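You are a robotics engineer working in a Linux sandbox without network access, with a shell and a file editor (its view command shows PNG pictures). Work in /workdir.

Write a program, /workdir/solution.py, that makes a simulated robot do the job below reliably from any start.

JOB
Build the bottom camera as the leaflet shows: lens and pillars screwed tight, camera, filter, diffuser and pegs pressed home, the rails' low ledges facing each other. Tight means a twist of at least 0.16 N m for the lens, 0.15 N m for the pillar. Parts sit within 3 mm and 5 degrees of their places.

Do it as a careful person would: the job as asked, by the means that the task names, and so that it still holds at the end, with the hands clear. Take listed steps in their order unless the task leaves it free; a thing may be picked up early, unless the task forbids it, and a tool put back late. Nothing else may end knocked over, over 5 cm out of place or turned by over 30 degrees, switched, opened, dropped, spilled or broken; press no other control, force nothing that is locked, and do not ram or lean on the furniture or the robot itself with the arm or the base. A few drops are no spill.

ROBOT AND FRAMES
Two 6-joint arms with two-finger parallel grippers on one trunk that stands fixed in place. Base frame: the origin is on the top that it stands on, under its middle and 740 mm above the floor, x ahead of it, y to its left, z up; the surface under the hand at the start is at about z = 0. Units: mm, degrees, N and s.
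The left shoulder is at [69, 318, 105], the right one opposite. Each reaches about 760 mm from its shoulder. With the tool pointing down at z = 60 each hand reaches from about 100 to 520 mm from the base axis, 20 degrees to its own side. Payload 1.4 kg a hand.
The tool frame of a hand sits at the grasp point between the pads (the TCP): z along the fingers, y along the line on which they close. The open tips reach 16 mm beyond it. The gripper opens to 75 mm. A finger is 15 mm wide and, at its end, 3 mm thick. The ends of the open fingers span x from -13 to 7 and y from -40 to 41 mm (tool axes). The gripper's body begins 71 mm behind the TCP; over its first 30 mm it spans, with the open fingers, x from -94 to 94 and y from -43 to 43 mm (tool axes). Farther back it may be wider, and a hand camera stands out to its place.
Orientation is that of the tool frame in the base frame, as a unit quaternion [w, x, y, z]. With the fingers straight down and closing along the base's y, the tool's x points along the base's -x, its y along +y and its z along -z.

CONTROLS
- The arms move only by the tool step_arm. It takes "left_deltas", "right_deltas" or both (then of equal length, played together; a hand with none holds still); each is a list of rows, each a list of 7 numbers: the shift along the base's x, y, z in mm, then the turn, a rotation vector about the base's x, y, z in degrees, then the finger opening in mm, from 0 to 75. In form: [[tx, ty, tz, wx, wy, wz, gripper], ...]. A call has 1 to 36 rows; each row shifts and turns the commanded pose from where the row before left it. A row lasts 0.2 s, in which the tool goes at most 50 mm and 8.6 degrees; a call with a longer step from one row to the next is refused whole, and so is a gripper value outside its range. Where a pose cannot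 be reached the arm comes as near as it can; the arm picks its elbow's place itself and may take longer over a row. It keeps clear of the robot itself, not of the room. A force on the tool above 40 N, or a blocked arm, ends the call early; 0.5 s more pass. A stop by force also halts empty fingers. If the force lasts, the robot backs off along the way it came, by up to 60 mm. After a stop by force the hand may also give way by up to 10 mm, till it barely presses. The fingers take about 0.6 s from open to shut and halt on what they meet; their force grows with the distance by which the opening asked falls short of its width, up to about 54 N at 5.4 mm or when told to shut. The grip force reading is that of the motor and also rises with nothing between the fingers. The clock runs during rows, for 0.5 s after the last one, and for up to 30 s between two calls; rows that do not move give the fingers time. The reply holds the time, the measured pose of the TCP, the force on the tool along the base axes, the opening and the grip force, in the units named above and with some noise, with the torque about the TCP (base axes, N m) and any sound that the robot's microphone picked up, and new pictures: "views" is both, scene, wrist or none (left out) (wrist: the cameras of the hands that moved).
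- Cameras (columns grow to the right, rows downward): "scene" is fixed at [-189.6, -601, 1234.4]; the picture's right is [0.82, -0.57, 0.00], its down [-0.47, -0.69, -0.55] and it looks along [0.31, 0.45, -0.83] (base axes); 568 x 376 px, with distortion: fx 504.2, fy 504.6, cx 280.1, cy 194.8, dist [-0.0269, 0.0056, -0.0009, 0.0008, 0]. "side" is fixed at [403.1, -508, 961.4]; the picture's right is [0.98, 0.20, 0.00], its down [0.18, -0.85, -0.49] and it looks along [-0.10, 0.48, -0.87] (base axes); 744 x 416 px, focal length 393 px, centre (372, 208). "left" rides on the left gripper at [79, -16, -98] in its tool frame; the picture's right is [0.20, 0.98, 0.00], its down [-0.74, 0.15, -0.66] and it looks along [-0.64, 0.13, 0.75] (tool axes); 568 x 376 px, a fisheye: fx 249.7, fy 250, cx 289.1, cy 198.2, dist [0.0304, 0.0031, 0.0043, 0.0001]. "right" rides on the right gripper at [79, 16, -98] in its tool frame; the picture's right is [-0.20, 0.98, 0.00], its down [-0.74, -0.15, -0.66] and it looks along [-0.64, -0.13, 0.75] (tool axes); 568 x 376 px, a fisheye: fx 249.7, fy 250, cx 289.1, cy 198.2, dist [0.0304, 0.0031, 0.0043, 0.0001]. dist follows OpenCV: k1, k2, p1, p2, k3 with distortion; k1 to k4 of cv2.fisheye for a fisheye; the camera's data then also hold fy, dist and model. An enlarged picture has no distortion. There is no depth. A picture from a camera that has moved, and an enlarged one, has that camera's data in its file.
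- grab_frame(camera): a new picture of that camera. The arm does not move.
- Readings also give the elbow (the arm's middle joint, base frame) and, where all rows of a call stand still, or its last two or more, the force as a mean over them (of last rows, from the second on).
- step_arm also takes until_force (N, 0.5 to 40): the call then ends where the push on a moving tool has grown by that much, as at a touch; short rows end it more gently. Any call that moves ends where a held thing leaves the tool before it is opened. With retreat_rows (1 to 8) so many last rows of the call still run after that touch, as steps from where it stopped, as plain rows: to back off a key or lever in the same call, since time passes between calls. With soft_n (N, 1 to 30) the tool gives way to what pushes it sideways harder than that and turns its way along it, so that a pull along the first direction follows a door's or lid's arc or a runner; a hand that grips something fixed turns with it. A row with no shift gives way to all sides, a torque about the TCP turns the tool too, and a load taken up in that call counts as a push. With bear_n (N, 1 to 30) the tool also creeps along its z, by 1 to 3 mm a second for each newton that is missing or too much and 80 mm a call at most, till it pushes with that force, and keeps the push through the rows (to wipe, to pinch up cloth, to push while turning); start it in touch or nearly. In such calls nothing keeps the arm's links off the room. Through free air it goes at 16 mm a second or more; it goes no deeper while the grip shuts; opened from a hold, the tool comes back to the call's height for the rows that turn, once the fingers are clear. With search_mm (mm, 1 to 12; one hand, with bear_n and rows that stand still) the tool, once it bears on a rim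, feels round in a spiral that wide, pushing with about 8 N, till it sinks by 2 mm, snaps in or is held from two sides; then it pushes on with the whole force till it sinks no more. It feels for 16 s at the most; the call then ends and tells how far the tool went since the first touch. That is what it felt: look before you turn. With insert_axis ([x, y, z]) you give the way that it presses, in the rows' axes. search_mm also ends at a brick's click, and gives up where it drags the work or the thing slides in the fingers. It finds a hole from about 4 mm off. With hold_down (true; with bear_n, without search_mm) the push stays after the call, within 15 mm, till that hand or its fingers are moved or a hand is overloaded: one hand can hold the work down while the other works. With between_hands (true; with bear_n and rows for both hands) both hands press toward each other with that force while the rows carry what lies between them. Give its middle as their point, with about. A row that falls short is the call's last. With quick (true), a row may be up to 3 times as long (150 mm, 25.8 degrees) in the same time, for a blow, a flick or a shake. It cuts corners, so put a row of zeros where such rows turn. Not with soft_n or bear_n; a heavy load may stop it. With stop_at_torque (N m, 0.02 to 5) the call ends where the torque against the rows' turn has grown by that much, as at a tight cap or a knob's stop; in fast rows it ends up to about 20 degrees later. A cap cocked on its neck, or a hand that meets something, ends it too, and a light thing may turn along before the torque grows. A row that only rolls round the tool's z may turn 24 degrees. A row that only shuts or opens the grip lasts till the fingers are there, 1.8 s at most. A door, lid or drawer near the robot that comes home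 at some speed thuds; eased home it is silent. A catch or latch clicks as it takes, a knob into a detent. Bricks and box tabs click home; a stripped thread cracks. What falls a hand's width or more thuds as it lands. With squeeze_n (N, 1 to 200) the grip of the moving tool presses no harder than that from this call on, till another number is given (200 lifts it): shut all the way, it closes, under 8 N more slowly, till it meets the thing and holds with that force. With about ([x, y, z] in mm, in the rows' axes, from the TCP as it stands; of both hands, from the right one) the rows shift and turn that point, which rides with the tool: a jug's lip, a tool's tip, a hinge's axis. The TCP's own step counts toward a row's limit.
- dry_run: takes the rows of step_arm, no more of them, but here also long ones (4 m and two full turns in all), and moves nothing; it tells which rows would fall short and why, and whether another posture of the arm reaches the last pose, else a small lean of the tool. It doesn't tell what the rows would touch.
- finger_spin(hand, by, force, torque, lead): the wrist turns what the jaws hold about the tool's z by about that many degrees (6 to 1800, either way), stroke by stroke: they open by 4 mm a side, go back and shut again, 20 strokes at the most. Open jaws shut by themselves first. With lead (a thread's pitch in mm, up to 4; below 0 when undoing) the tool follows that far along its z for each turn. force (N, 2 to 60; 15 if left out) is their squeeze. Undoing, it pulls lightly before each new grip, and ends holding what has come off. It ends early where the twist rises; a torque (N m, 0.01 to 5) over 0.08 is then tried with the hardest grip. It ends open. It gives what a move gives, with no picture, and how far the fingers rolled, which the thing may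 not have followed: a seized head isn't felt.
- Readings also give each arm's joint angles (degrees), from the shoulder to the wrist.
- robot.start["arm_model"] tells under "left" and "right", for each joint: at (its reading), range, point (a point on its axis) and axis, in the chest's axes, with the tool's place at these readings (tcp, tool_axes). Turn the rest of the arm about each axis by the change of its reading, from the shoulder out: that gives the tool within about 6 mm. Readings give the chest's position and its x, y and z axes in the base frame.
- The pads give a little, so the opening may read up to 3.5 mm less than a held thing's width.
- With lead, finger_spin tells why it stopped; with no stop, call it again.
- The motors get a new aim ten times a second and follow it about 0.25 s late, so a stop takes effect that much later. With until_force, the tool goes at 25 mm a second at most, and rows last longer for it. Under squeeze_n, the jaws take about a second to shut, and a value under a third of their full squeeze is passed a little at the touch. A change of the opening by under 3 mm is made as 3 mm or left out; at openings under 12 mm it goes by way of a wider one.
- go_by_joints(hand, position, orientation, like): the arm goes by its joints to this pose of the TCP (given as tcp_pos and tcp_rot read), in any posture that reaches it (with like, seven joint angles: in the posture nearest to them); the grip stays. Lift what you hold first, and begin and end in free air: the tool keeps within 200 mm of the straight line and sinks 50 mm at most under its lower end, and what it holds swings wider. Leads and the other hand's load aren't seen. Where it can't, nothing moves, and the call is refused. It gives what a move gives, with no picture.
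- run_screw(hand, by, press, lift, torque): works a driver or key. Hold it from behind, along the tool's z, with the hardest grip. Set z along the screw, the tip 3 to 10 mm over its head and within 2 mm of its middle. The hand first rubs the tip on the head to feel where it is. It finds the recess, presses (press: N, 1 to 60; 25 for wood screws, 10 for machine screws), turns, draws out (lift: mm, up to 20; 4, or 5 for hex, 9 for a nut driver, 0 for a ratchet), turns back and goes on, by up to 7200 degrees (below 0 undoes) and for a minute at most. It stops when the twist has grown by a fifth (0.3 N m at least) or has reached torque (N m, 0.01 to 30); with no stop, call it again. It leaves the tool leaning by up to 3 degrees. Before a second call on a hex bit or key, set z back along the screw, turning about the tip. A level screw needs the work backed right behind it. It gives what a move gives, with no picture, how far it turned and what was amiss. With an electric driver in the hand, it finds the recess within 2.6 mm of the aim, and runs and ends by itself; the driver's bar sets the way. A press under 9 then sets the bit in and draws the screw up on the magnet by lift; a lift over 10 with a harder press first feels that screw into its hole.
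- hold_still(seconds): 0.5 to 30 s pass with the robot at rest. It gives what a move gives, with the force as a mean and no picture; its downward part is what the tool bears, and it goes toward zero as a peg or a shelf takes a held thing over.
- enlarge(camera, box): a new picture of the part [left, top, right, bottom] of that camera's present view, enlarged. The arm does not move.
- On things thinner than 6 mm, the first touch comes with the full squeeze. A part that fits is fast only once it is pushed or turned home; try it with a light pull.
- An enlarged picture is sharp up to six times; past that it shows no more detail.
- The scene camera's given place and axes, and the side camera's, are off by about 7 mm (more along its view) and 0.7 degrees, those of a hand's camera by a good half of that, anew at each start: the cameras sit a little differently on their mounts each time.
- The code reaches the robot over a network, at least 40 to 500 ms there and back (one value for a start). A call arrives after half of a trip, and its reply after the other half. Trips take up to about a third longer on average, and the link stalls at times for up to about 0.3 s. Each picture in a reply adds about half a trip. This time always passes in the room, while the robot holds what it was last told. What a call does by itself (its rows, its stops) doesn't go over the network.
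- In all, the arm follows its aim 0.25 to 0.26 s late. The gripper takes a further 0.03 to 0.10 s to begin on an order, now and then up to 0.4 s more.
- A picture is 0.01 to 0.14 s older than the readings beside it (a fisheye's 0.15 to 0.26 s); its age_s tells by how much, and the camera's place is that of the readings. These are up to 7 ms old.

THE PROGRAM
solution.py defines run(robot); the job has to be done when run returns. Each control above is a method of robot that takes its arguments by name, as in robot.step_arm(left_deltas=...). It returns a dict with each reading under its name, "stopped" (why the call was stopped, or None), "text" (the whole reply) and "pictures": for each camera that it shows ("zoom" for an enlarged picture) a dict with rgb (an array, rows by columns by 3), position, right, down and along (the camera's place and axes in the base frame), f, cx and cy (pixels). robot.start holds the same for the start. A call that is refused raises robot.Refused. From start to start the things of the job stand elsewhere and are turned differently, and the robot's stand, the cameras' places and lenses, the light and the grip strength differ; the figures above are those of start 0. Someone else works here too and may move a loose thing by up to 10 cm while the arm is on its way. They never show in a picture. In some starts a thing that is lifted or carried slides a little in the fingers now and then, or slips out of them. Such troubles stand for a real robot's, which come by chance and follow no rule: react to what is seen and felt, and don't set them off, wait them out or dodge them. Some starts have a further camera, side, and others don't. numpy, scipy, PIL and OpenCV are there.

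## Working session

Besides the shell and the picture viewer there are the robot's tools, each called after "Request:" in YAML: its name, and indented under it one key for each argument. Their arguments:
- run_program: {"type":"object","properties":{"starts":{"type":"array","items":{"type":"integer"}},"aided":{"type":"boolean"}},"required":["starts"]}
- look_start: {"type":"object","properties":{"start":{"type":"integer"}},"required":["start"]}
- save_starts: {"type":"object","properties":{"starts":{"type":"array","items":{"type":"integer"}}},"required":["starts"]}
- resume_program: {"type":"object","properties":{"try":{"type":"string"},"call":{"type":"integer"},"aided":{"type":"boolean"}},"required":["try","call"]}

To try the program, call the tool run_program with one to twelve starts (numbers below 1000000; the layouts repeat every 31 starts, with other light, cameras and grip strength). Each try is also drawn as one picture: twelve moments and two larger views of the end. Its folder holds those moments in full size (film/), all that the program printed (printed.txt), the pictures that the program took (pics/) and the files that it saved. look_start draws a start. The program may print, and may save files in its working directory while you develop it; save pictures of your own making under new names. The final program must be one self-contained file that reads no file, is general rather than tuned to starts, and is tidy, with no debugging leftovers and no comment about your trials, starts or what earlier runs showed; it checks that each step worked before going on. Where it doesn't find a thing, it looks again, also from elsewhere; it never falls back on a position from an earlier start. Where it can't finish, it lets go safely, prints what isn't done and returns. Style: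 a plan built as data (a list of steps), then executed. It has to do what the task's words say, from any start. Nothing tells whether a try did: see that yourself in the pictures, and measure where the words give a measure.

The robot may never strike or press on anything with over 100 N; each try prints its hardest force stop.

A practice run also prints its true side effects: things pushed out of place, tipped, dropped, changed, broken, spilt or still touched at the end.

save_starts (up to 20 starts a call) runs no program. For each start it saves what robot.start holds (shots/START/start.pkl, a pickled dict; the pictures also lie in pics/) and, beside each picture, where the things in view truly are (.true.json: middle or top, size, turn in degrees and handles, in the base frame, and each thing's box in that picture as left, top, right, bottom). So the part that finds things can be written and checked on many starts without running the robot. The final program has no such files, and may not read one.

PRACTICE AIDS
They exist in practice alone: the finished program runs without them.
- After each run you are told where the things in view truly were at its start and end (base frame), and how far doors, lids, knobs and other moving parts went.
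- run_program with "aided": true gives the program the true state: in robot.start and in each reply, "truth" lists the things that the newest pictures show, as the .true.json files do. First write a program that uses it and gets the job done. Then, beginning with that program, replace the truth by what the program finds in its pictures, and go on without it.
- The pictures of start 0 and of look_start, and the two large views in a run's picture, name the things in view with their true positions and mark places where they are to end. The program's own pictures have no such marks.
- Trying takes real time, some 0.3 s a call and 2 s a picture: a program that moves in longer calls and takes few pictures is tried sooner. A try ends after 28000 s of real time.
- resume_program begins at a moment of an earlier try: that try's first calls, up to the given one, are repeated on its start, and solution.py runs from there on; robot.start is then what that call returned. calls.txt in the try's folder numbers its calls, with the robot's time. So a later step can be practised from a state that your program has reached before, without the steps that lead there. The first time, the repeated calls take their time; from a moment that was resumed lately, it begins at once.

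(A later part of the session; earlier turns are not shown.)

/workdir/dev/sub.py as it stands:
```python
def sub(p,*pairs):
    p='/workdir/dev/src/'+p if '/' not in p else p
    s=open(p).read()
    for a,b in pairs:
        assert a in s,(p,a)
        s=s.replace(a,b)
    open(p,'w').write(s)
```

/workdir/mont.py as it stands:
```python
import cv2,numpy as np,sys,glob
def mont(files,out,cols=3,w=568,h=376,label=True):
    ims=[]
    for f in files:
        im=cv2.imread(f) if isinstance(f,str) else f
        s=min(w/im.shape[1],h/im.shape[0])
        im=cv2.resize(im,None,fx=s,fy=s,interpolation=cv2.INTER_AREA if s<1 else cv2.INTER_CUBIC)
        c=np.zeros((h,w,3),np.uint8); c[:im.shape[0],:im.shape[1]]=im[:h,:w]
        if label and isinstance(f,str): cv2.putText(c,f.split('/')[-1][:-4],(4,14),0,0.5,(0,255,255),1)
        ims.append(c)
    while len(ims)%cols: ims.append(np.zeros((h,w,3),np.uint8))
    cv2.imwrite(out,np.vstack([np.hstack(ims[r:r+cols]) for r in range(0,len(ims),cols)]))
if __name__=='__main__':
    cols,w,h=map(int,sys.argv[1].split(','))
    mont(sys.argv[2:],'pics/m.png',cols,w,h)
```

```bash
cd /workdir; cat dev/src/5_parts.py dev/src/6_world.py dev/src/7_route.py dev/src/8_hand.py
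```

```text
# ---------------------------------------------------------------- parts

@dataclass
class Grasp:
    tool: np.ndarray    # the tool's pose in the part's frame
    width: float
    cost: float
    mounts: bool        # whether the part can be mounted while held so


def grasps(centre, width, tilts, depth=6, yaws=(0,), mount_tilt=40):
    """Grasps that close on centre, depth beyond the TCP, leaning about the closing line."""
    return [Grasp(pose(centre) @ turned(EZ, yaw) @ turned(EY, 180 - tilt) @ pose((0, 0, -depth)),
                  width, min(abs(tilt), abs(abs(tilt) - 90)) / 30, abs(tilt) <= mount_tilt)
            for yaw in yaws for tilt in tilts]


def lying(radius):
    return pose((0, 0, radius), (0, 90, 0))


@dataclass
class Kind:
    name: str
    shape: Shape
    symmetry: int       # how many turns about z leave it the same; ROUND for any
    weight: float
    grasps: list
    rests: list = field(default_factory=lambda: [pose()])   # how it can lie on the table

    @property
    def turns(self):
        return turned(EZ, np.arange(self.symmetry) * 360 / self.symmetry)


ROUND = 24
UPRIGHT_TILTS = (0, 10, -10, 20, -20, 30, -30)
ANY_TILTS = UPRIGHT_TILTS + tuple(s * t for t in (40, 48, 55, 62, 75, 90, 105, 120) for s in (1, -1))

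BASE = Kind("base", base_shape(), 2, 9, [])
CAMERA = Kind("camera", camera_shape(), 4, 1.5, grasps((0, 0, 24), 44, UPRIGHT_TILTS))
LENS = Kind("lens", lens_shape(), ROUND, 1, grasps((0, 0, 29), 34, ANY_TILTS, 7, mount_tilt=30),
            [pose(), lying(17)])
FILTER = Kind("filter", filter_shape(), ROUND, 0.2, grasps((0, 0, 7), 38, UPRIGHT_TILTS, 11))
PILLAR = Kind("pillar", pillar_shape(), ROUND, 1,
              grasps((0, 0, 66), 26, UPRIGHT_TILTS, 4) + grasps((0, 0, 54), 26, ANY_TILTS[7:], 9, mount_tilt=0),
              [pose(), lying(13)])
PLATE = Kind("plate", plate_shape(), 2, 2,
             grasps((0, 0, 12), 50, UPRIGHT_TILTS[:5], 11, range(0, 180, 15)))
LIGHT = Kind("ring light", light_shape(), ROUND, 1.5, grasps((0, 36, 21), 20, UPRIGHT_TILTS, 8, (0, 180)))
DIFFUSER = Kind("diffuser", diffuser_shape(), ROUND, 0.5, grasps((0, 33.7, 13), 25, UPRIGHT_TILTS, 12, (0, 180)))
PEG = Kind("peg", peg_shape(), ROUND, 0.6, grasps((0, 0, 42), 14, ANY_TILTS[:11], 6, mount_tilt=50), [lying(7)])
RAIL = Kind("rail", rail_shape(), 1, 0.5, grasps((0, 0, 7), 14, ANY_TILTS[:9], 11, (0, 180)))


class Part(Unknown):
    """A thing whose pose is tracked: on the table, in a hand, or on the base."""

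    def __init__(self, state, kind, T, sigma, parent=None):
        super().__init__(state, T, sigma, parent)
        self.kind, self.shape = kind, kind.shape

    @property
    def middle(self):
        return apply(self.pose, self.shape.bounds()[0])

    def outline(self):
        """Corners of the part's solids, in the base frame."""
        signs = np.array(list(itertools.product((-1, 1), repeat=3)))
        return apply(self.pose, np.vstack([c + signs * half for c, half, _, _ in self.shape.solids]))


# ---------------------------------------------------------------- the cell

def resting(shift, turn):
    """Standard deviations for a thing that lies flat."""
    return (shift, shift, 0.15, 0.15, 0.15, turn)


class Cell:
    """What is known of the arms and of the things round them, and how it is kept up to date."""

    def __init__(self, robot):
        self.robot, self.state = robot, State()
        self.arms = [Arm(robot, side, self.state) for side in ("left", "right")]
        self.parts, self.room = [], []

    def add(self, kind, T, sigma):
        self.parts.append(Part(self.state, kind, T, sigma))
        return self.parts[-1]

    def obstacles(self, arm, without=(), alone=False):
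        """Everything that an arm must keep clear of, but for the parts named."""
        column = Shape().solid((-50, -50, 0), (50, 50, 135), True).solid((-40, -100, 0), (40, 100, 20))
        mast = Shape().solid((-55, -55, 0), (55, 55, 130), True).solid((-200, -40, 130), (35, 40, 900))
        posed = [(pose(), mast)] + [(each.mount.value, column) for each in self.arms] + self.room
        for other in self.arms:
            if other is not arm and not alone:
                hand = apply(other.pose, np.array([(0, 0, -20), (-44, 0, -75), (65, 0, -105), (-44, 0, -150)]))
                for centre in np.vstack([other.limbs(other.angles)[0], hand]):
                    posed.append((pose(centre), Shape().solid((-55,) * 3, (55,) * 3, True)))
        return Obstacles(posed + [(part.pose, part.shape) for part in self.parts
                                  if part not in without and part is not arm.held])

    def covered(self, arm, part):
        """A test of which points, in the camera's frame, other things than part hide."""
        camera = arm.camera_place.pose
        centre, radius = part.shape.bounds()
        towards = apply(inv(camera) @ part.pose, centre)
        screens = [(inv(arm.camera_place.value), Fingers(float(arm.reading("grip_width"))))]
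        for other in self.parts:
            T, (middle, size) = inv(camera) @ other.pose, other.shape.bounds()
            middle = apply(T, middle)
            share = np.clip(middle @ towards / (towards @ towards), 0, 1)
            if other is not part and norm(middle - share * towards) < size + radius * min(2 * share, 1):
                screens.append((T, other.shape))

        def hidden(points):
            return np.any([shape.hides(inv(T)[:3, 3], apply(inv(T), points), 0.7 if i == 0 else -0.3)
                           for i, (T, shape) in enumerate(screens)], axis=0)
        return hidden

    def observe(self, arm, view, part, hidden=None, least_quality=0.5):
        """Fits a part in a picture and, if that is convincing, learns from it."""
        expected, J, covariance = self.state.relative(arm.camera_place, part)
        centre = part.shape.bounds()[0]
        ray = inv(expected)[:3, 3] - centre
        noise = np.diag([0.12, 0.12, 0.12, 0.3, 0.3, 0.3]) ** 2
        noise[:3, :3] += np.outer(ray, ray) * 0.003 ** 2
        noise = adjoint(pose(centre)) @ noise @ adjoint(pose(centre)).T
        fit = view.fit(part.shape, expected, covariance + noise, hidden or self.covered(arm, part))
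        if fit is None or fit.quality < least_quality or fit.surprise > 40:
            return None
        self.state.update(J, fit.information, fit.pull, noise)
        return fit

    def look(self, arm, wanted=(), points=None):
        """Takes a picture, fits the parts near its middle, and tells which wanted ones it missed."""
        if points is None and wanted:
            points = np.vstack([part.outline() for part in wanted])
        view = arm.picture(points)
        to_camera = inv(arm.camera_place.pose)
        others = [part for part in self.parts if part not in wanted and view.shows(apply(to_camera, part.middle))]
        others.sort(key=lambda part: norm(apply(to_camera, part.middle)) / part.shape.bounds()[1])
        missed = [part for part in wanted if not self.observe(arm, view, part)]
        for part in others[:4]:
            self.observe(arm, view, part, least_quality=0.6)
        return missed

    def calibrate_hand(self, arm):
        """Finds how the camera sits on the hand from the outline of its fingers."""
        for opening in (75, 40):
            shape = Fingers(arm.set_grip(opening))
            fingers = Part(self.state, Kind("fingers", shape, 1, 0, []), np.eye(4), np.zeros(6), arm)
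            view = arm.picture(apply(arm.pose, np.array([(0, -55, -10), (0, 55, -10)])))
            self.observe(arm, view, fingers, lambda points: np.zeros(len(points), bool))

    # Paths

    def load(self, arm):
        """Balls, in the tool frame, that fill what the hand holds."""
        if arm.held:
            balls = arm.held.shape.balls()
            return np.c_[apply(arm.held.value, balls[:, :3]), balls[:, 3]]

    def vantage(self, arm, target, distance, anew=False):
        """A posture from which the arm's camera sees a point well; anew, from another side."""
        count = 1500
        camera = turned(EZ, RANDOM.uniform(-180, 180, count)) @ turned(EX, RANDOM.uniform(125, 180, count)) \
            @ turned(EZ, RANDOM.uniform(-180, 180, count))
        camera = pose(target) @ camera @ pose(np.outer(RANDOM.uniform(0.85, 1.3, count), -distance * EZ)) \
            @ turned(EX, -20)
        postures = arm.solve(camera @ inv(arm.camera_place.value))
        good = (arm.linkage.slack(postures) > 5) & (np.abs(postures[:, 4]) < 60)
        postures, sights = postures[good], unit(camera[good, :3, 3] - target)
        if not len(postures):
            return None
        gaps = np.minimum(*arm.gaps(postures, self.obstacles(arm), 75, self.load(arm)))
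        cost = norm(postures - arm.angles, axis=1) + 1e6 * (gaps < 25)
        if anew:
            cost += 600 * (sights @ unit(arm.camera_place.pose[:3, 3] - target) - 0.7).clip(0)
        return postures[cost.argmin()] if cost.min() < 1e6 else None

    def travel(self, arm, goal, speed=35):
        """Takes an arm to a joint posture along a path that keeps clear of everything."""
        obstacles, start = self.obstacles(arm), arm.angles.copy()
        opening, load = float(arm.reading("grip_width")), self.load(arm)
        ends = np.array([start, goal])
        end_gaps = np.minimum(*arm.gaps(ends, obstacles, opening, load))
        end_places = arm.tool(ends)[:, :3, 3]

        def free(a, b):
            way = np.linspace(a, b, int(np.abs(b - a) @ (1, 1, 0.8, 0.6, 0.6, 0.3) / 2.5) + 2)
            places = arm.tool(way)[:, :3, 3]
            from_ends = norm(places[:, None] - end_places, axis=2)
            needed = np.minimum(25, (end_gaps - 2 + 0.2 * from_ends).min(1))
            gaps = np.minimum(*arm.gaps(way, obstacles, opening, load))
            return (gaps >= needed).all()

        arm.sag[:] = 0
        arm.follow(np.repeat(connect(start, goal, free, arm.linkage)[1:], 2, axis=0), speed, rest=1)


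def connect(start, goal, free, linkage):
    """A short chain of postures from start to goal with free links; grows a tree from each end."""
    if free(start, goal):
        return [start, goal]
    trees = [[[start]], [[goal]]]
    for attempt in range(600):
        grown, other = trees[attempt % 2], trees[1 - attempt % 2]
        root = grown[RANDOM.integers(len(grown))]
        if attempt % 3:
            posture = root[-1] + RANDOM.uniform(0.3, 2) * RANDOM.normal((0, 8, 3, 0, 0, 0), (8, 8, 10, 14, 10, 14))
        else:
            posture = start + RANDOM.random(6) * (goal - start)
            posture[1:4] = RANDOM.normal((100, -100, 45), 20)
            root = min(grown, key=lambda chain: norm(chain[-1] - posture))
        if linkage.slack(posture) < 3 or abs(posture[4]) > 70 or not free(root[-1], posture):
            continue
        grown.append(root + [posture])
        for chain in sorted(other, key=lambda chain: norm(chain[-1] - posture))[:2]:
            if free(posture, chain[-1]):
                way = (grown[-1] + chain[::-1])[::-1 if attempt % 2 else 1]
                short = [way[0]]
                while len(way) > 1:
                    way = way[next(i for i in range(len(way) - 1, 0, -1) if i == 1 or free(way[0], way[i])):]
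                    short.append(way[0])
                return short
    raise Trouble("no free path")


# ---------------------------------------------------------------- routes

LIFT = 25       # how high a part is raised before it is carried off
PLAY = 13       # how much wider than a part the fingers open


def clear_of(T, share=1):
    """Where an open hand waits before it takes a grasp T, or a share of the way there."""
    return raised(T @ pose(-28 * share * EZ), 17 * share)


def hold_costs(cell, arm, part, T, obstacles):
    """How awkward it is to hold a part at T, for each grasp and turn; infinite if impossible."""
    kind = part.kind
    tools = T @ kind.turns @ np.array([grasp.tool for grasp in kind.grasps])[:, None]
    angles = arm.solve(np.array([tools, clear_of(tools, 0.35), clear_of(tools), raised(tools, LIFT)]))
    slack = arm.linkage.slack(angles).min(0)
    costs = np.where(slack > 3, (15 - slack).clip(0) / 6 + (angles[0, ..., 4] / 45) ** 2, np.inf)
    costs += np.array([[grasp.cost] for grasp in kind.grasps]) + 8 * np.abs(tools[..., 2, 1])
    fit = np.isfinite(costs)
    if fit.any():
        gaps = arm.gaps(angles[:3, fit].reshape(-1, 6), obstacles, kind.grasps[0].width + PLAY)
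        near, far = np.reshape(gaps, (2, 3, -1)).min(1)
        room = np.minimum(near - 1, (far - 6) / 2)
        costs[fit] += np.where(room > 0, (5 - room).clip(0) / 3, np.inf)
    return costs


def stopovers(cell, part, obstacles, count):
    """Random poses in which a part can rest on the free table."""
    rests, balls = part.kind.rests, part.shape.balls()
    places = pose(RANDOM.uniform((120, -450, 0), (480, 450, 0), (2000, 3))) \
        @ turned(EZ, RANDOM.uniform(0, 360, 2000)) @ np.array(rests)[RANDOM.integers(len(rests), size=2000)]
    free = obstacles.gaps(apply(places, balls[:, :3]), balls[:, 3], floor=-99) > 22
    return list(places[free][:count])


def route(cell, part, goal):
    """The cheapest legs (arm, grasp number, pose) that bring a part to its goal."""
    obstacles = {arm: cell.obstacles(arm, [part], alone=True) for arm in cell.arms}
    holds = [(arm, number) for arm in cell.arms for number in range(len(part.kind.grasps))]

    def costs_at(T):
        return np.concatenate([hold_costs(cell, arm, part, T, obstacles[arm]).min(1) for arm in cell.arms])

    places, table = [], np.zeros((0, len(holds)))
    first = costs_at(part.pose)
    last = 2 * costs_at(goal) + [0 if part.kind.grasps[number].mounts else np.inf for _, number in holds]
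    for count, good_enough in ((0, 7), (40, 14), (80, 20), (160, np.inf)):
        more = stopovers(cell, part, obstacles[cell.arms[0]], count)
        places, table = places + more, np.vstack([table, *map(costs_at, more)])
        reached, legs = first.copy(), [[] for _ in holds]
        for _ in range(2 if places else 0):
            arrivals = reached + table
            departures = arrivals.min(1)[:, None] + table + 5
            before = list(legs)
            for hold in np.flatnonzero(departures.min(0) < reached):
                place = departures[:, hold].argmin()
                came_by = arrivals[place].argmin()
                reached[hold], legs[hold] = departures[place, hold], before[came_by] + [(*holds[came_by], places[place])]
        best = (reached + last).argmin()
        if (reached + last)[best] < good_enough:
            route.cost = (reached + last)[best]
            return legs[best] + [(*holds[best], goal)]
    raise Trouble(f"no way to bring the {part.kind.name} to its place")


# ---------------------------------------------------------------- handling

PARKED = {"left": np.array([60, 110, -100, 30, 0, 0.0]), "right": np.array([-60, 110, -100, 30, 0, 0.0])}


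def make_room(cell, arm):
    """Parks the other arm."""
    for other in cell.arms:
        if other is not arm and np.abs(other.angles - PARKED[other.side]).max() > 5:
            cell.travel(other, PARKED[other.side])


def easiest_turn(cell, arm, part, number, T):
    """Of the turns that leave a part at T looking the same, the best one for a given grasp."""
    costs = hold_costs(cell, arm, part, T, cell.obstacles(arm, [part]))[number]
    if not np.isfinite(costs.min()):
        raise Trouble(f"the {part.kind.name} can't be held there")
    rolls = arm.solve(T @ part.kind.turns @ part.kind.grasps[number].tool)[:, 5]
    return part.kind.turns[np.argmin(costs + np.nan_to_num(np.abs(rolls - arm.angles[5])) / 200)]


def see(cell, arm, *parts):
    for part in cell.look(arm, parts):
        raise Trouble(f"the {part.kind.name} is not where it was")


def home_in(cell, arm, target, point, watched, tolerance, rise=8, tries=8):
    """Comes down and looks until a point of the tool is at the pose that target() gives."""
    for attempt in range(tries):
        arm.come_down(target(), point, rise, 0.5 if attempt else 0.8)
        see(cell, arm, *watched)
        miss = difference(arm.pose @ pose(point), target() @ pose(point))
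        cell.robot.p('      miss', miss, 'sag', arm.sag)
        if norm(miss * (1, 1, 0.5, 0.3, 0.3, 0.2)) < tolerance * (1 + 0.06 * attempt):
            return


def grip(cell, arm, part, number, squeeze):
    """Brings the open hand to a part and shuts it on it."""
    grasp = part.kind.grasps[number]
    make_room(cell, arm)
    part.value = part.value @ easiest_turn(cell, arm, part, number, part.pose)
    arm.set_grip(grasp.width + PLAY)
    cell.travel(arm, arm.solve(clear_of(part.pose @ grasp.tool)))
    see(cell, arm, part)
    arm.glide(clear_of(part.pose @ grasp.tool, 0.5), 8)
    see(cell, arm, part)
    home_in(cell, arm, lambda: raised(part.pose @ grasp.tool, 0.5), 8 * EZ, [part], 1.5, rise=6, tries=4)
    width = arm.set_grip(0, squeeze)
    if not -5 < width - grasp.width < 3:
        raise Trouble(f"the {part.kind.name} is not between the fingers")


def pick(cell, arm, part, number, squeeze=200):
    grip(cell, arm, part, number, squeeze)
    tool = part.kind.grasps[number].tool
    value = motion(twist(inv(arm.pose) @ part.pose @ tool) * (1, 0, 1, 0, 1, 0)) @ inv(tool)
    part.reset(value, (1, 0.5, 1, 1, 2, 1), arm, pivot=8 * EZ - value[:3, 3])
    arm.held = part
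    arm.glide(raised(arm.pose, LIFT))
    see(cell, arm, part)


def let_go(cell, arm, T, sigma, parent=None):
    """Opens the hand on a part that now rests at T, and draws back."""
    part, arm.held = arm.held, None
    part.reset(T, sigma, parent)
    arm.set_grip(part.kind.grasps[0].width + PLAY)
    arm.sag[:] = 0
    arm.glide(clear_of(arm.pose))
    see(cell, arm, part)


def set_down(cell, arm, number, T):
    """Rests the held part on the table."""
    part = arm.held
    T = T @ easiest_turn(cell, arm, part, number, T)

    def target(height):
        return raised(T, height) @ inv(part.value)

    cell.travel(arm, arm.solve(target(LIFT)))
    see(cell, arm, part)
    home_in(cell, arm, lambda: target(6), part.value[:3, 3], [part], 2, tries=3)
    arm.glide(target(-1), 4, push=part.kind.weight + 2)
    T[:2, 3] = part.pose[:2, 3]
    let_go(cell, arm, T, resting(1.5, 2))
```

```bash
cd /workdir; cat dev/dbg.py; cat dev/L.sh; cat runs/011_start0/solution.py; ls runs; ls runs/021_start0 runs/021_start0/ov; tail -30 runs/021_start0/log.txt | cut -c1-220
```

```text
import sys,os,time,pickle; sys.path.insert(0,'/workdir/dev'); sys.path.insert(0,'/workdir')
os.environ['OMP_NUM_THREADS']=os.environ['OPENBLAS_NUM_THREADS']='1'
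import main
from main import *
cv2.setNumThreads(1)
np.set_printoptions(precision=2,suppress=True,linewidth=200)
KINDS={'camera base':BASE,'camera':CAMERA,'lens':LENS,'lens filter':FILTER,'pillar':PILLAR,'brass peg':PEG,'carrier plate':PLATE,'ring light':LIGHT,'diffuser ring':DIFFUSER,'board rail':RAIL}
def truepose(t):
    R=turned(EZ,t['yaw'])@turned(EY,90 if t['tilt']>45 else 0); return pose(np.array(t['centre'])-R[:3,2]*t['size'][2]/2)@R
class Log:
    def __init__(s,robot):
        s.robot=robot; s.start=robot.start; s.Refused=robot.Refused; s.last=robot.start; s.n=0; s.truth=robot.start.get('truth'); s.f=open('log.txt','w'); s.g=open('texts.txt','w'); s.pic=0
    def p(s,*a): print('[%d %.0f]'%(s.n,s.last['t']),*a,file=s.f,flush=True)
    def __getattr__(s,n):
        def f(**k):
            r=getattr(s.robot,n)(**k); s.n+=1
            if 'left_tcp_pos' in r: s.last=r
            if r.get('truth'): s.truth=r['truth']
            x=[l for l in r['text'].split('\n') if not l.startswith(('left','right','chest','t:','truth','picture')) and l.strip()]
            if n in('enlarge','grab_frame'): x=[]
            print(s.n,n,{a:((len(b),np.sum(b,0)[:6].round(1).tolist()) if 'deltas' in a else b) for a,b in k.items() if a!='box'},x,*[(h[0],r[h+'_joint angles'],r[h+'_force'],r[h+'_wrist_torque'],r[h+'_grip_width']) for h in ('left','right') if h+'_force' in r and (h+'_deltas' in k or k.get('hand')==h)],file=s.g,flush=True)
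            if x: s.p('   TEXT',n,' | '.join(x)[:400])
            return r
        return f
def overlay(cell,arm,view,parts):
    im=np.ascontiguousarray((255*(view.rgb[:,:,::-1]/255)**.75).astype(np.uint8))
    for part in parts:
        T=inv(arm.camera_place.pose)@part.pose; P,_=part.shape.edges(inv(T)[:3,3],view.focal[0]); X=apply(T,P); X=X[view.shows(X)]
        if len(X) and not isinstance(part.shape,Fingers): X=X[~cell.covered(arm,part)(X)]
        for u in view.pixels(X): cv2.circle(im,tuple((u*16).astype(int)),18,(0,0,255) if part.parent is not arm else (255,0,255),-1,cv2.LINE_AA,4)
    return im
def hook(R):
    os.makedirs('ov',exist_ok=True)
    obs,fit0=Cell.observe,View.fit
    def fit(s,*a,**k): R.fit=fit0(s,*a,**k); return R.fit
    def observe(s,arm,view,part,*a,**k):
        before=inv(arm.camera_place.pose)@part.pose; t0=time.process_time()
        r=obs(s,arm,view,part,*a,**k); f=R.fit
        if f: R.p('     obs',part.kind.name,'OK ' if r else 'BAD','q%.2f n%d s%.0f'%(f.quality,f.count,f.surprise),difference(arm.camera_place.pose@f.pose,arm.camera_place.pose@before),'%.2fs'%(time.process_time()-t0))
        view.__dict__.setdefault('seen',[]).append(part)
        cv2.imwrite('ov/%04d.jpg'%R.n,overlay(s,arm,view,view.seen),[1,85])
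        return r
    Cell.observe=observe; View.fit=fit
def terr(cell,R,part):
    T=[t for t in R.truth if KINDS.get(t['name']) is part.kind]
    if not T: return 'no truth'
    c=apply(part.pose,EZ*T[0]['size'][2]/2); t=min(T,key=lambda t:norm(c-t['centre']))
    return f"{part.kind.name} true {t['centre']} yaw {t['yaw']} tilt {t['tilt']} z {t['foot_top_z']} est {c.round(1)} lean {lean(part.pose):.1f}"
def save(cell,R,name):
    for o in [cell]+cell.arms: o.robot=None
    pickle.dump((cell,R.n),open(f'{name}.pkl','wb'))
    for o in [cell]+cell.arms: o.robot=R
    R.p('CHECKPOINT',name)
def load(R,path):
    cell,R.n=pickle.load(open('/workdir/runs/'+path,'rb'))
    for o in [cell]+cell.arms: o.robot=R
    K={k.name:k for k in KINDS.values()}
    for p in cell.parts: p.kind=K[p.kind.name]; p.shape=p.kind.shape
    return cell
def part(cell,kind,k=0): return [p for p in cell.parts if p.kind.name==kind][k]
def resync(cell,R,p):
    T=[t for t in R.truth if KINDS.get(t['name']) is p.kind]
    t=min(T,key=lambda t:norm(p.middle-t['centre'])); p.reset(truepose(t),resting(1,1))
def rel(cell,R,p,goal):
    R.p('   REL',p.kind.name,twist(inv(goal)@p.pose),'|',terr(cell,R,p).split(' est')[0])
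def st(R,a,tag=''):
    R.p('   ST',tag,'pos',a.pose[:3,3],'aim-read',difference(a.aim,a.read_pose()),'F',a.reading('force'),'T',a.reading('wrist_torque'),'w',a.reading('grip_width'),a.reading('grasp_force'))
def bring(cell,R,p,goal):
    t=time.process_time(); legs=route(cell,p,goal()); R.p('ROUTE',[(a.side,n,twist(T).round()) for a,n,T in legs],round(route.cost,1),round(time.process_time()-t,1))
    for a,n,T in legs[:-1]:
        pick(cell,a,p,n); R.p(terr(cell,R,p), twist(p.value@p.kind.grasps[n].tool))
        set_down(cell,a,n,T); R.p(terr(cell,R,p))
    a,n,_=legs[-1]
    pick(cell,a,p,n); R.p(terr(cell,R,p), twist(p.value@p.kind.grasps[n].tool))
    turn=easiest_turn(cell,a,p,n,goal()); return a,n,turn,lambda h: raised(goal()@turn,h)@inv(p.value)
#!/bin/bash
# usage: L.sh [run dir glob] ; prints the log without successful observations
d=$(ls -d /workdir/runs/${1:-*} | tail -1)
grep -vE "obs [a-z ]* OK" $d/log.txt | cut -c1-${2:-200}; cat $d/printed.txt | tail -12
import sys; sys.path.insert(0,'/workdir/dev')
from dbg import *
def ring(c,r): return c+r*np.array([[1,0,0],[-1,0,0],[0,1,0],[0,-1,0],[0,0,1.]])
def run(robot):
    R=Log(robot); hook(R); cell=Cell(R)
    import lay; os.chdir('/workdir'); TT=lay.things(0); os.chdir(CWD)
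    for t in TT: cell.add(KINDS[t['name']],truepose(t),resting(1,1))
    cell.room.append((pose((520,160,0),(0,0,-8)),Shape().solid((0,-230,0),(200,230,320))))
    cell.room.append((pose((457,425,0),(0,0,8)),Shape().solid((-22,-105,0),(22,105,14))))
    base=[p for p in cell.parts if p.kind is BASE][0]
    for a in cell.arms:
        a.renew_aim(); cell.calibrate_hand(a); a.set_grip(75)
    L,Rr=cell.arms
    park={L:np.array([60,110,-100,30,0,0.]),Rr:np.array([-60,110,-100,30,0,0.])}
    for a in cell.arms: cell.travel(a,park[a])
    for a in cell.arms:
        for k in range(5):
            q=cell.vantage(a,base.middle,260 if k<2 else 200,anew=True)
            if q is None: continue
            cell.travel(a,q); R.p('look',a.side,q); cell.look(a,[base])
            if k>1 and a is L:
                for s in CORNERS[k-2:k]: a.picture(ring(apply(base.pose,np.array([72*s[0],54*s[1],20.])),10))
        near=sorted(cell.parts,key=lambda p:norm(p.middle-a.linkage.foot))[:9:2 if a is L else 3]
        for p in near:
            q=cell.vantage(a,p.middle,220)
            if q is None: continue
            cell.travel(a,q); R.p('look',a.side,p.kind.name,q); cell.look(a,[p],ring(p.middle,110))
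        R.p(a.side,'mount',twist(a.placing()),'offs',a.offsets.value,'cam',difference(a.camera_place.value,a.read_camera),'local',twist(a.local.value))
        if a is L:
            q=np.array([-14,110,-105,72,0,0.]); cell.travel(a,q); a.picture()
            for u in (190,290,390):
              for v in (60,150): R.enlarge(camera='left',box=[u-60,v-55,u+60,v+55])
        cell.travel(a,park[a])
    for p in cell.parts: R.p(terr(cell,R,p))
    save(cell,R,'c1')
CWD=os.getcwd()
002_start0
003_start2
003_start6
003_start9
004_start0
005_start0
005_start7
006_start0
007_start0
008_start0
009_start0
010_start0
011_start0
012_start0
013_start0
014_start0
015_start0
016_start0
017_start0
018_start0
019_start0
020_start0
021_start0
runs/021_start0:
calls.txt
film
film.png
log.txt
ov
pics
printed.txt
solution.py
texts.txt

runs/021_start0/ov:
0119.jpg
0121.jpg
0123.jpg
0125.jpg
0128.jpg
0131.jpg
0133.jpg
0135.jpg
0139.jpg
0142.jpg
0144.jpg
0146.jpg
0149.jpg
0151.jpg
0153.jpg
0157.jpg
0160.jpg
0162.jpg
0164.jpg
0166.jpg
0169.jpg
0171.jpg
0173.jpg
[142 234]      obs plate OK  q0.71 n184 s2 [ 0.57  0.39  0.75 -0.27 -0.46 -0.21] 0.42s
[144 237]      obs lens OK  q0.61 n142 s4 [ 1.03 -0.34 -0.    0.26  0.14 -0.27] 0.32s
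[144 237]      obs plate BAD q0.47 n113 s1 [0.12 0.06 0.25 0.   0.14 0.3 ] 0.02s
[146 240]      obs lens OK  q0.69 n115 s4 [ 0.48  0.19 -0.62  0.47  0.29 -0.24] 0.38s
[146 240]      obs plate OK  q0.60 n23 s1 [0.15 0.17 0.1  0.22 0.03 0.13] 0.32s
[146 240]       miss [-0.51  0.57 -0.87 -0.18  0.27 -0.13] sag [-0.14 -0.07  0.13  0.01  0.35 -0.02]
[149 244]      obs lens OK  q0.67 n98 s1 [-0.14 -0.26 -0.16  1.08  0.69 -0.41] 0.14s
[149 244]      obs plate OK  q0.80 n40 s2 [ 0.34  0.42  0.78 -0.31 -0.24 -0.02] 0.41s
[149 244] lens true [201.0, -9.0, 42.0] yaw -148.0 tilt 90 z [23.0, 60.0] est [202.5 -10.1  41.6] lean 88.7 [-0.71 -0.03  0.48  0.29  1.4   0.24]
[151 252]      obs lens OK  q0.66 n97 s0 [-0.13  0.15 -0.22  0.18  0.25  0.  ] 0.03s
[153 255]      obs lens OK  q0.66 n96 s0 [-0.08  0.05 -0.07  0.07  0.14  0.  ] 0.03s
[153 255]       miss [-0.28  0.25 -0.14 -0.14 -0.06  0.19] sag [ 0.03 -0.24  0.18 -0.03  0.22  0.04]
[157 261]      obs lens OK  q0.56 n144 s6 [ 3.02  0.99 -1.64  0.23 -0.63 -0.06] 0.16s
[157 261] lens true [160.0, 426.0, 24.0] yaw -71.0 tilt 0 z [0.0, 48.0] est [158.5 428.9  24. ] lean 0.1
[160 269]      obs lens OK  q0.68 n151 s10 [ 1.98 -2.88 -0.85 -0.1  -0.75 -0.02] 0.31s
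[162 271]      obs lens OK  q0.65 n152 s3 [ 1.01  0.01 -0.02  0.21 -0.48 -0.  ] 0.66s
[164 274]      obs lens OK  q0.59 n152 s2 [ 0.16 -0.03  0.09 -0.04 -0.53 -0.01] 0.57s
[164 274]       miss [ 1.4   0.32 -1.76 -0.41  0.22 -0.04] sag [-0.04  0.64 -0.09 -0.29  0.19 -0.08]
[166 278]      obs lens OK  q0.63 n153 s2 [ 0.06  0.08 -0.28  0.01 -0.4  -0.01] 0.76s
[166 278]       miss [ 0.15  0.59 -0.83 -0.05  0.21  0.18] sag [-0.1   0.78 -0.06 -0.43  0.17 -0.04]
[169 282]      obs lens OK  q0.60 n130 s0 [ 0.2  -0.11 -0.05 -0.35 -0.42 -0.  ] 0.19s
[169 282] lens true [159.0, 425.0, 50.0] yaw -71.0 tilt 0 z [26.0, 75.0] est [158.  426.7  50.6] lean 0.9 [ 0.08  0.1  -0.41  0.29 -0.58 -0.05]
[171 287]      obs lens OK  q0.64 n128 s0 [ 0.14 -0.01 -0.18  0.06 -0.01 -0.  ] 0.04s
[171 287]      obs camera OK  q0.71 n72 s2 [ 1.21  0.52 -0.55  0.26  0.02  0.08] 0.64s
[171 287]      obs base OK  q0.70 n96 s1 [-0.04 -0.02  0.01  0.17  0.04 -0.37] 0.04s
[171 287]      obs rail OK  q0.74 n92 s2 [-0.04 -0.16 -0.57 -0.23 -0.06 -0.03] 0.03s
[173 291]      obs lens BAD q0.49 n126 s1 [ 0.21 -0.09 -0.26  0.14  0.12 -0.01] 0.03s
[173 291]      obs camera OK  q0.80 n51 s3 [ 0.45  0.85 -0.1   0.25  0.    0.17] 0.61s
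[173 291]      obs base BAD q0.55 n86 s1 [ 0.2   0.09 -0.1   0.06 -0.07 -0.01] 0.04s
[173 291]      obs rail OK  q0.76 n110 s1 [ 0.35  0.03 -0.02 -0.03 -0.21 -0.1 ] 0.04s
```

View /workdir/runs/021_start0/ov/0173.jpg

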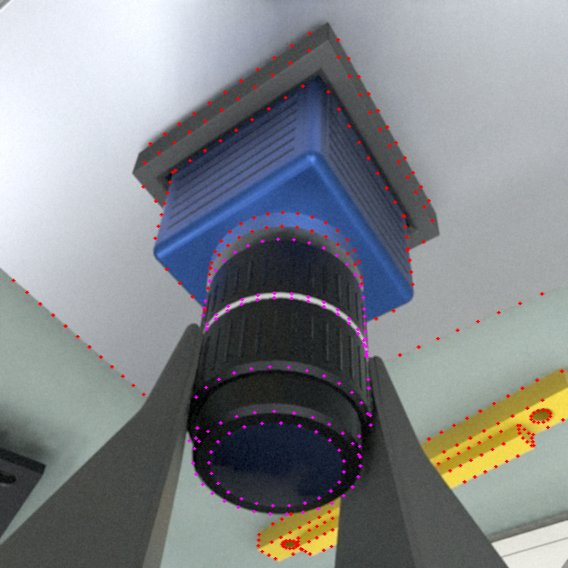

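View /workdir/start0/pics/000_scene.png

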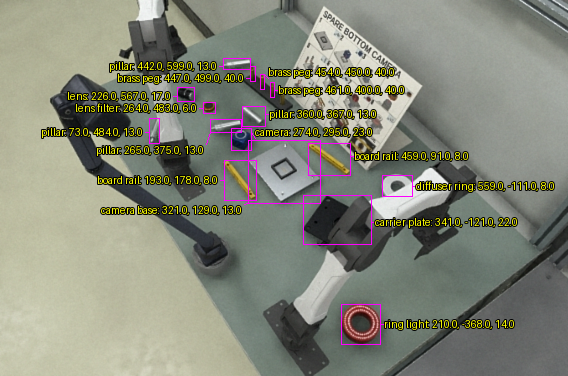

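```bash
cd /workdir/dev; cat sub.py build.py; python - <<'E'
from sub import sub
sub('6_world',('hidden=None, least_quality=0.5','hidden=None, least_quality=0.38'))
E
python build.py; grep -n "least_quality" main.py
```

```text
def sub(p,*pairs):
    p='/workdir/dev/src/'+p if '/' not in p else p
    s=open(p).read()
    for a,b in pairs:
        assert a in s,(p,a)
        s=s.replace(a,b)
    open(p,'w').write(s)
import glob,sys
src=''.join(open(f).read() for f in sorted(glob.glob('/workdir/dev/src/[0-9]*.py')))
open('/workdir/dev/main.py','w').write(src.rstrip()+'\n')
942:    def observe(self, arm, view, part, hidden=None, least_quality=0.5):
951:        if fit is None or fit.quality < least_quality or fit.surprise > 40:
966:            self.observe(arm, view, part, least_quality=0.6)Traceback (most recent call last):
  File "<stdin>", line 2, in <module>
  File "/workdir/dev/sub.py", line 3, in sub
    s=open(p).read()
      ~~~~^^^
FileNotFoundError: [Errno 2] No such file or directory: '/workdir/dev/src/6_world'
```

```bash
cd /workdir/dev; cat > sub.py <<'E'
import glob
def sub(p,*pairs):
    p=glob.glob('/workdir/dev/src/'+p+'*')[0] if '/' not in p else p
    s=open(p).read()
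    for a,b in pairs:
        assert a in s,(p,a)
        s=s.replace(a,b)
    open(p,'w').write(s)
E
python - <<'E'
from sub import sub
sub('6_world',('hidden=None, least_quality=0.5','hidden=None, least_quality=0.38'))
E
python build.py; grep -n "least_quality" main.py
```

```text
942:    def observe(self, arm, view, part, hidden=None, least_quality=0.38):
951:        if fit is None or fit.quality < least_quality or fit.surprise > 40:
966:            self.observe(arm, view, part, least_quality=0.6)
```

Request:
resume_program:
  try: "014_start0"
  call: 116
  aided: true

```text
start 0: the program ran to its end; ended at 525 s after 130 calls; force stops 0; side effects: none; picture: runs/022_start0/film.png
truly, at the start (base frame, mm): camera base middle [321.0, 129.0, 13.0], turned -90.0 degrees; carrier plate middle [341.0, -121.0, 22.0], turned -67.0 degrees; ring light middle [210.0, -368.0, 14.0], turned 118.0 degrees; board rail middle [193.0, 178.0, 8.0], turned -90.0 degrees; board rail middle [459.0, 91.0, 8.0], turned -78.0 degrees; camera middle [274.0, 295.0, 23.0], turned 29.0 degrees; lens middle [226.0, 567.0, 17.0], turned 123.0 degrees; lens filter middle [264.0, 483.0, 6.0], turned 12.0 degrees; pillar middle [265.0, 375.0, 13.0], turned 160.0 degrees; pillar middle [360.0, 367.0, 13.0], turned 99.0 degrees; pillar middle [73.0, 484.0, 13.0], turned -133.0 degrees; pillar middle [442.0, 599.0, 13.0], turned 156.0 degrees; diffuser ring middle [559.0, -111.0, 8.0], turned -87.0 degrees; brass peg middle [447.0, 499.0, 40.0], turned -82.0 degrees; brass peg middle [454.0, 450.0, 40.0], turned -82.0 degrees; brass peg middle [461.0, 400.0, 40.0], turned -82.0 degrees
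truly, at the end (base frame, mm): camera base middle [321.0, 129.0, 13.0], turned -90.0 degrees; carrier plate middle [341.0, -121.0, 22.0], turned -67.0 degrees; ring light middle [210.0, -368.0, 14.0], turned 118.0 degrees; board rail middle [193.0, 178.0, 8.0], turned -90.0 degrees; board rail middle [459.0, 91.0, 8.0], turned -78.0 degrees; camera middle [321.0, 130.0, 38.0], turned 0.0 degrees; lens middle [321.0, 130.0, 84.0], turned -123.0 degrees; lens filter middle [264.0, 483.0, 6.0], turned 12.0 degrees; pillar middle [265.0, 375.0, 13.0], turned 160.0 degrees; pillar middle [267.0, 202.0, 64.0], turned 169.0 degrees; pillar middle [73.0, 484.0, 13.0], turned -133.0 degrees; pillar middle [442.0, 599.0, 13.0], turned 156.0 degrees; diffuser ring middle [559.0, -111.0, 8.0], turned -87.0 degrees; brass peg middle [447.0, 499.0, 40.0], turned -82.0 degrees; brass peg middle [454.0, 450.0, 40.0], turned -82.0 degrees; brass peg middle [461.0, 400.0, 40.0], turned -82.0 degrees
```

```bash
cd /workdir; dev/L.sh 022* 260 | awk -F'[][ ]' '$2>=170'
```

```text
[172 285] lens true [160.0, 425.0, 50.0] yaw -57.0 tilt 0 z [26.0, 74.0] est [158.8 426.2  49.9] lean 1.1 [-0.13  0.1   0.2   0.05 -0.55 -0.01]
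[176 294]      obs base BAD q0.59 n90 s1 [ 0.34 -0.16 -0.16 -0.09 -0.   -0.07] 0.03s
[176 294]       miss [ 2.08 -0.38 -1.5  -0.09  0.05 -0.37] sag [-0.    0.24 -0.02 -0.31  0.06 -0.37]
[178 297]       miss [ 0.89  0.17 -0.08 -0.06  0.26 -0.11] sag [-0.02  0.39 -0.17 -0.23  0.14 -0.43]
[180 300]      obs base BAD q0.55 n87 s0 [ 0.07 -0.04  0.04  0.01 -0.14 -0.01] 0.04s
[180 300]       miss [ 0.33  1.46 -1.97  0.2   0.29  0.2 ] sag [-0.06  0.54 -0.12 -0.25  0.08 -0.4 ]
[182 302]       miss [-0.2   0.41  0.49 -0.1   0.03 -0.09] sag [-0.06  0.46 -0.09 -0.25  0.16 -0.42]
[182 302]    REL lens [-0.43  0.19  8.49 -0.1  -0.05 -0.09] | lens true [321.0, 130.0, 88.0] yaw -97.0 tilt 1 z [63.0, 112.0]
[184 306]      obs base BAD q0.54 n86 s1 [ 0.1   0.11 -0.08  0.18 -0.14  0.01] 0.03s
[184 306]    REL lens [ 0.12  0.    3.4  -0.03 -0.29  0.11] | lens true [321.0, 129.0, 83.0] yaw -98.0 tilt 0 z [59.0, 107.0]
[186 312]    TEXT finger_spin heard: pop | fingers rolled: 23.0 | strokes: 1 | stopped: it has come off its thread and is still held
[186 312]    ST  pos [317.29 127.58  96.02] aim-read [-1.74  1.95 -8.55 -0.25  1.59 24.97] F [-2.   1.1  0.3] T [-0.07  0.06 -0.1 ] w 33.1 18.7
[186 312] [-35.55  78.77 -84.95  11.02  -0.89  32.14]
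[187 312]      obs base BAD q0.39 n85 s4 [ 0.62 -0.38 -0.51 -0.04 -0.02  0.03] 0.02s
[187 312]    REL lens [ 0.83 -0.58  3.68  1.27 -0.39 45.19] | lens true [318.0, 127.0, 84.0] yaw -122.0 tilt 3 z [59.0, 109.0]
[187 312] base true [321.0, 129.0, 13.0] yaw -90.0 tilt 0 z [0.0, 26.0] est [320.4 128.5  13.1] lean 0.1
[190 317]    ST  pos [311.12 131.65 141.21] aim-read [-0.1   0.    0.    0.03 -0.16  0.01] F [-0.2 -1.   0.1] T [-0.04  0.01 -0.01] w 49.8 0.0
[190 317] CHECKPOINT c5
[190 317] ROUTE [('left', 13, array([211.,  -9.,   0.,   0.,   0.,  64.])), ('left', 1, array([267., 201.,  14.,   0.,  -0., -90.]))] 9.0 1.8
[197 334]       miss [ 0.4  -1.52 -1.41 -0.29  0.04 -0.04] sag [-0.02  0.38  0.02 -0.09  0.02 -0.09]
[199 337]       miss [ 0.98 -1.63 -0.55 -0.16  0.13  0.27] sag [ 0.01  0.47  0.   -0.04  0.04  0.02]
[201 339]       miss [ 0.91 -0.23 -0.5  -0.13 -0.33  0.19] sag [-0.11  0.51  0.09 -0.2   0.14 -0.04]
[204 343] pillar true [359.0, 366.0, 38.0] yaw -143.0 tilt 90 z [25.0, 52.0] est [359.3 364.7  38.6] lean 89.2 [-0.15 -0.11  0.13 -0.31 -0.38  0.58]
[208 356]      obs plate BAD q0.55 n166 s4 [ 0.9   0.28 -1.14  0.19  0.42  0.39] 0.04s
[208 356]       miss [-0.2   2.2  -4.1   0.56  0.52 -0.24] sag [-0.17  0.24  0.16  0.1   0.31  0.04]
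[210 358]       miss [ 0.3  -0.   -0.86 -0.22 -0.04 -0.11] sag [-0.16  0.26  0.37 -0.24  0.25  0.16]
[214 365] pillar true [210.0, -7.0, 47.0] yaw 123.0 tilt 0 z [0.0, 93.0] est [210.   -8.4  46.5] lean 0.1
[221 376]       miss [0.95 1.86 0.31 0.02 0.37 0.03] sag [-0.15 -0.12  0.09  0.03  0.2  -0.14]
[223 379]       miss [-0.41  2.01 -0.82  0.28  0.39  0.12] sag [-0.18 -0.14  0.21  0.07  0.25 -0.1 ]
[225 382]       miss [0.6  2.01 0.01 0.11 0.09 0.  ] sag [-0.24 -0.3   0.39  0.03  0.26 -0.16]
[227 384]       miss [ 0.19  0.78 -0.06  0.07  0.19  0.05] sag [-0.25 -0.32  0.42  0.02  0.31 -0.17]
[230 388]      obs plate BAD q0.50 n65 s1 [-0.    0.48 -0.62 -0.05  0.26  0.08] 0.43s
[230 388] pillar true [210.0, -7.0, 69.0] yaw 123.0 tilt 1 z [22.0, 115.0] est [209.8  -6.4  69.2] lean 0.3 [-0.26 -0.2   0.46  0.17 -0.36 -0.04]
[232 394]      obs rail BAD q0.59 n32 s2 [-0.11  0.09 -0.62 -0.19  0.12  0.17] 0.02s
[232 394]      obs lens BAD q0.29 n113 s1 [0.01 0.26 0.37 0.06 0.1  0.01] 0.02s
[232 394]      obs diffuser BAD q0.55 n104 s5 [-1.46 -0.98 -1.31 -0.24 -0.26 -0.16] 0.02s
[234 397]      obs lens BAD q0.38 n96 s7 [ 0.03  0.8   0.73  0.02  0.53 -0.02] 0.02s
[234 397]       miss [ 0.29  0.11 -0.27 -0.2  -0.39  0.52] sag [ 0.03 -0.18  0.21 -0.23  0.04  0.23]
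[234 397]    REL pillar [ 0.27  0.17 15.73 -0.09 -0.43  0.52] | pillar true [269.0, 201.0, 76.0] yaw 164.0 tilt 0 z [29.0, 122.0]
[236 400]      obs lens BAD q0.27 n79 s2 [-0.13  0.46  0.46  0.01  0.39 -0.01] 0.02s
[236 400]    REL pillar [-2.93 -0.35  5.93 -0.32  0.79  0.14] | pillar true [267.0, 202.0, 66.0] yaw 164.0 tilt 0 z [19.0, 112.0]
[238 402]      obs lens BAD q0.52 n78 s9 [ 0.44  0.63  0.36 -0.48  0.31 -0.02] 0.02s
[238 402]    REL pillar [-2.99 -0.29  6.1  -0.19  0.7   0.01] | pillar true [267.0, 202.0, 66.0] yaw 164.0 tilt 0 z [19.0, 112.0]
[240 454]    TEXT finger_spin fingers rolled: 180.0 | strokes: 4
[240 454]    ST  pos [260.7  201.9   82.93] aim-read [ 2.11  0.84  5.75 -2.28  0.28 17.  ] F [-0.6  1.  -1. ] T [-0.07 -0.02  0.07] w 75.0 0.1
[240 454] [ -27.43   94.99 -105.02   14.76    3.87    4.81]
[241 454]      obs plate BAD q0.56 n27 s2 [-0.75  0.22 -0.78  0.07 -0.05  0.02] 0.03s
[241 454]      obs lens BAD q0.39 n72 s1 [-0.13  0.4   0.46  0.16  0.16 -0.  ] 0.02s
[241 454]    REL pillar [-0.71 -2.39  6.52 -0.04 -0.24 74.99] | pillar true [267.0, 202.0, 65.0] yaw -20.0 tilt 0 z [19.0, 112.0]
[241 454] base true [321.0, 129.0, 13.0] yaw -90.0 tilt 0 z [0.0, 26.0] est [320.7 128.6  13.1] lean 0.1
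[242 519]    TEXT finger_spin fingers rolled: 130.0 | strokes: 5 | stopped: the twist at the wrist rose to the torque asked for
[242 519]    ST  pos [270.36 199.26  84.64] aim-read [-7.09  3.94  4.75 -0.98  1.    6.35] F [ 0.4  0.  -0.8] T [ 0.02  0.03 -0.02] w 74.9 0.0
[242 519] [ -25.28   93.51 -103.26   15.2     3.66   -3.75]
[243 519]      obs lens BAD q0.43 n61 s5 [-0.1   0.77  0.57 -0.35  0.18 -0.04] 0.03s
[243 519]    REL pillar [-0.67 -2.16  5.52  0.2  -0.36 75.  ] | pillar true [267.0, 202.0, 64.0] yaw 169.0 tilt 0 z [18.0, 111.0]
[243 519] base true [321.0, 129.0, 13.0] yaw -90.0 tilt 0 z [0.0, 26.0] est [320.8 128.6  13.1] lean 0.1
[246 525]    ST  pos [263.7  202.44 130.16] aim-read [ 0.1  -0.1  -0.1  -0.03 -0.23 -0.14] F [-0.3 -0.6 -0.1] T [0.02 0.   0.01] w 50.0 0.0
[246 525] CHECKPOINT c6
```

```bash
cd /workdir; ls runs/022_start0/ov | tail -22 | tr '\n' ' '; python mont.py 3,500,500 runs/022_start0/ov/0184.jpg runs/022_start0/ov/0187.jpg runs/022_start0/ov/0234.jpg runs/022_start0/ov/0238.jpg runs/022_start0/ov/0241.jpg runs/022_start0/ov/0243.jpg; sed -n '/^18[3-9] /p;/^23[5-9] /p;/^24[0-9] /p' runs/022_start0/texts.txt | cut -c1-330
```

```text
0195.jpg 0197.jpg 0199.jpg 0201.jpg 0204.jpg 0206.jpg 0208.jpg 0210.jpg 0214.jpg 0217.jpg 0219.jpg 0221.jpg 0223.jpg 0225.jpg 0227.jpg 0230.jpg 0232.jpg 0234.jpg 0236.jpg 0238.jpg 0241.jpg 0243.jpg 183 step_arm {'left_deltas': (10, [-3.0, 1.8, -21.5, 1.7, 2.7, 0.0])} [] ('l', [32.4, 12.7, 0.0, 97.2, 65.0, 89.0, -10.8], [1.1, 0.6, 8.0], [0.02, 0.17, -0.09], 32.7)
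184 enlarge {'camera': 'left'} []
185 step_arm {'left_deltas': (4, [1.6, -0.5, 4.8, -0.4, -0.7, 0.1])} [] ('l', [32.5, 12.6, 0.0, 97.2, 65.0, 89.0, -10.8], [0.3, 1.0, 4.0], [-0.09, 0.17, -0.04], 32.7)
186 finger_spin {'hand': 'left', 'by': 180, 'force': 15, 'torque': 0.25, 'lead': 1.5} ['heard: pop', 'fingers rolled: 23.0', 'strokes: 1', 'stopped: it has come off its thread and is still held'] ('l', [35.5, 11.3, 0.0, 98.7, 65.2, 89.1, -32.2], [-2.0, 1.1, 0.3], [-0.07, 0.06, -0.1], 33.1)
187 enlarge {'camera': 'left'} []
188 step_arm {'left_deltas': (3, [0.0, 0.0, 0.0, -0.0, -0.0, 0.0]), 'squeeze_n': 200} [] ('l', [35.5, 11.3, 0.0, 98.7, 65.2, 89.1, -31.6], [-0.7, 0.0, -1.1], [0.0, -0.03, -0.07], 49.8)
189 step_arm {'left_deltas': (7, [-5.6, 4.1, 54.3, -0.1, -1.2, 1.3])} [] ('l', [35.6, 10.2, 0.0, 89.5, 76.0, 89.3, -30.1], [0.3, -0.2, -2.1], [-0.06, 0.02, -0.05], 49.8)
235 step_arm {'left_deltas': (8, [-1.5, 0.7, -15.9, 1.1, 2.5, -0.5])} [] ('l', [23.1, -4.1, 0.0, 116.3, 63.6, 92.0, 9.5], [-1.4, -0.9, 3.8], [0.09, -0.18, 0.04], 25.1)
236 enlarge {'camera': 'left'} []
237 step_arm {'left_deltas': (3, [-1.2, 1.4, 1.2, 0.7, -1.4, -0.7])} [] ('l', [23.2, -4.3, 0.0, 116.5, 63.4, 92.2, 9.4], [4.4, -2.7, 3.5], [0.18, 0.15, 0.07], 25.1)
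238 enlarge {'camera': 'left'} []
239 step_arm {'left_deltas': (3, [-0.5, -0.3, 2.8, -0.3, 0.1, -0.1])} [] ('l', [23.2, -4.3, 0.0, 116.5, 63.4, 92.1, 9.3], [2.1, -2.3, 1.9], [0.18, 0.16, 0.09], 24.9)
240 finger_spin {'hand': 'left', 'by': 180, 'force': 15, 'torque': 0.25, 'lead': 1.5} ['fingers rolled: 180.0', 'strokes: 4'] ('l', [27.4, -5.0, 0.0, 118.9, 61.4, 93.9, -4.9], [-0.6, 1.0, -1.0], [-0.07, -0.02, 0.07], 75.0)
241 enlarge {'camera': 'left'} []
242 finger_spin {'hand': 'left', 'by': 180, 'force': 15, 'torque': 0.25, 'lead': 1.5} ['fingers rolled: 130.0', 'strokes: 5', 'stopped: the twist at the wrist rose to the torque asked for'] ('l', [25.3, -3.5, 0.0, 117.0, 61.0, 93.6, 3.8], [0.4, 0.0, -0.8], [0.02, 0.03, -0.02], 74.9)
243 enlarge {'camera': 'left'} []
244 step_arm {'left_deltas': (3, [0.0, 0.0, 0.0, -0.0, 0.0, 0.0]), 'squeeze_n': 200} [] ('l', [25.3, -3.5, 0.0, 117.0, 61.0, 93.6, 3.8], [0.3, 0.9, 0.2], [0.01, -0.03, -0.02], 50.0)
245 step_arm {'left_deltas': (7, [-4.4, 1.9, 51.3, 0.4, -0.9, -1.1])} [] ('l', [25.5, -5.5, 0.0, 108.5, 71.8, 94.0, 3.6], [0.7, 0.1, -2.1], [-0.04, -0.01, 0.02], 50.0)
246 go_by_joints {'hand': 'left', 'position': [266.49999999999994, 211.20000000000002, 128.2], 'orientation': [0.053025537946262635, 0.18809058743202586, 0.9804722110818367, 0.022010600656939175]} [] ('l', [25.5, -5.5, 0.0, 108.4, 71.9, 93.9, 3.6], [-0.3, -0.6, -0.1], [0.02, 0.0, 0.01], 50.0)
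```

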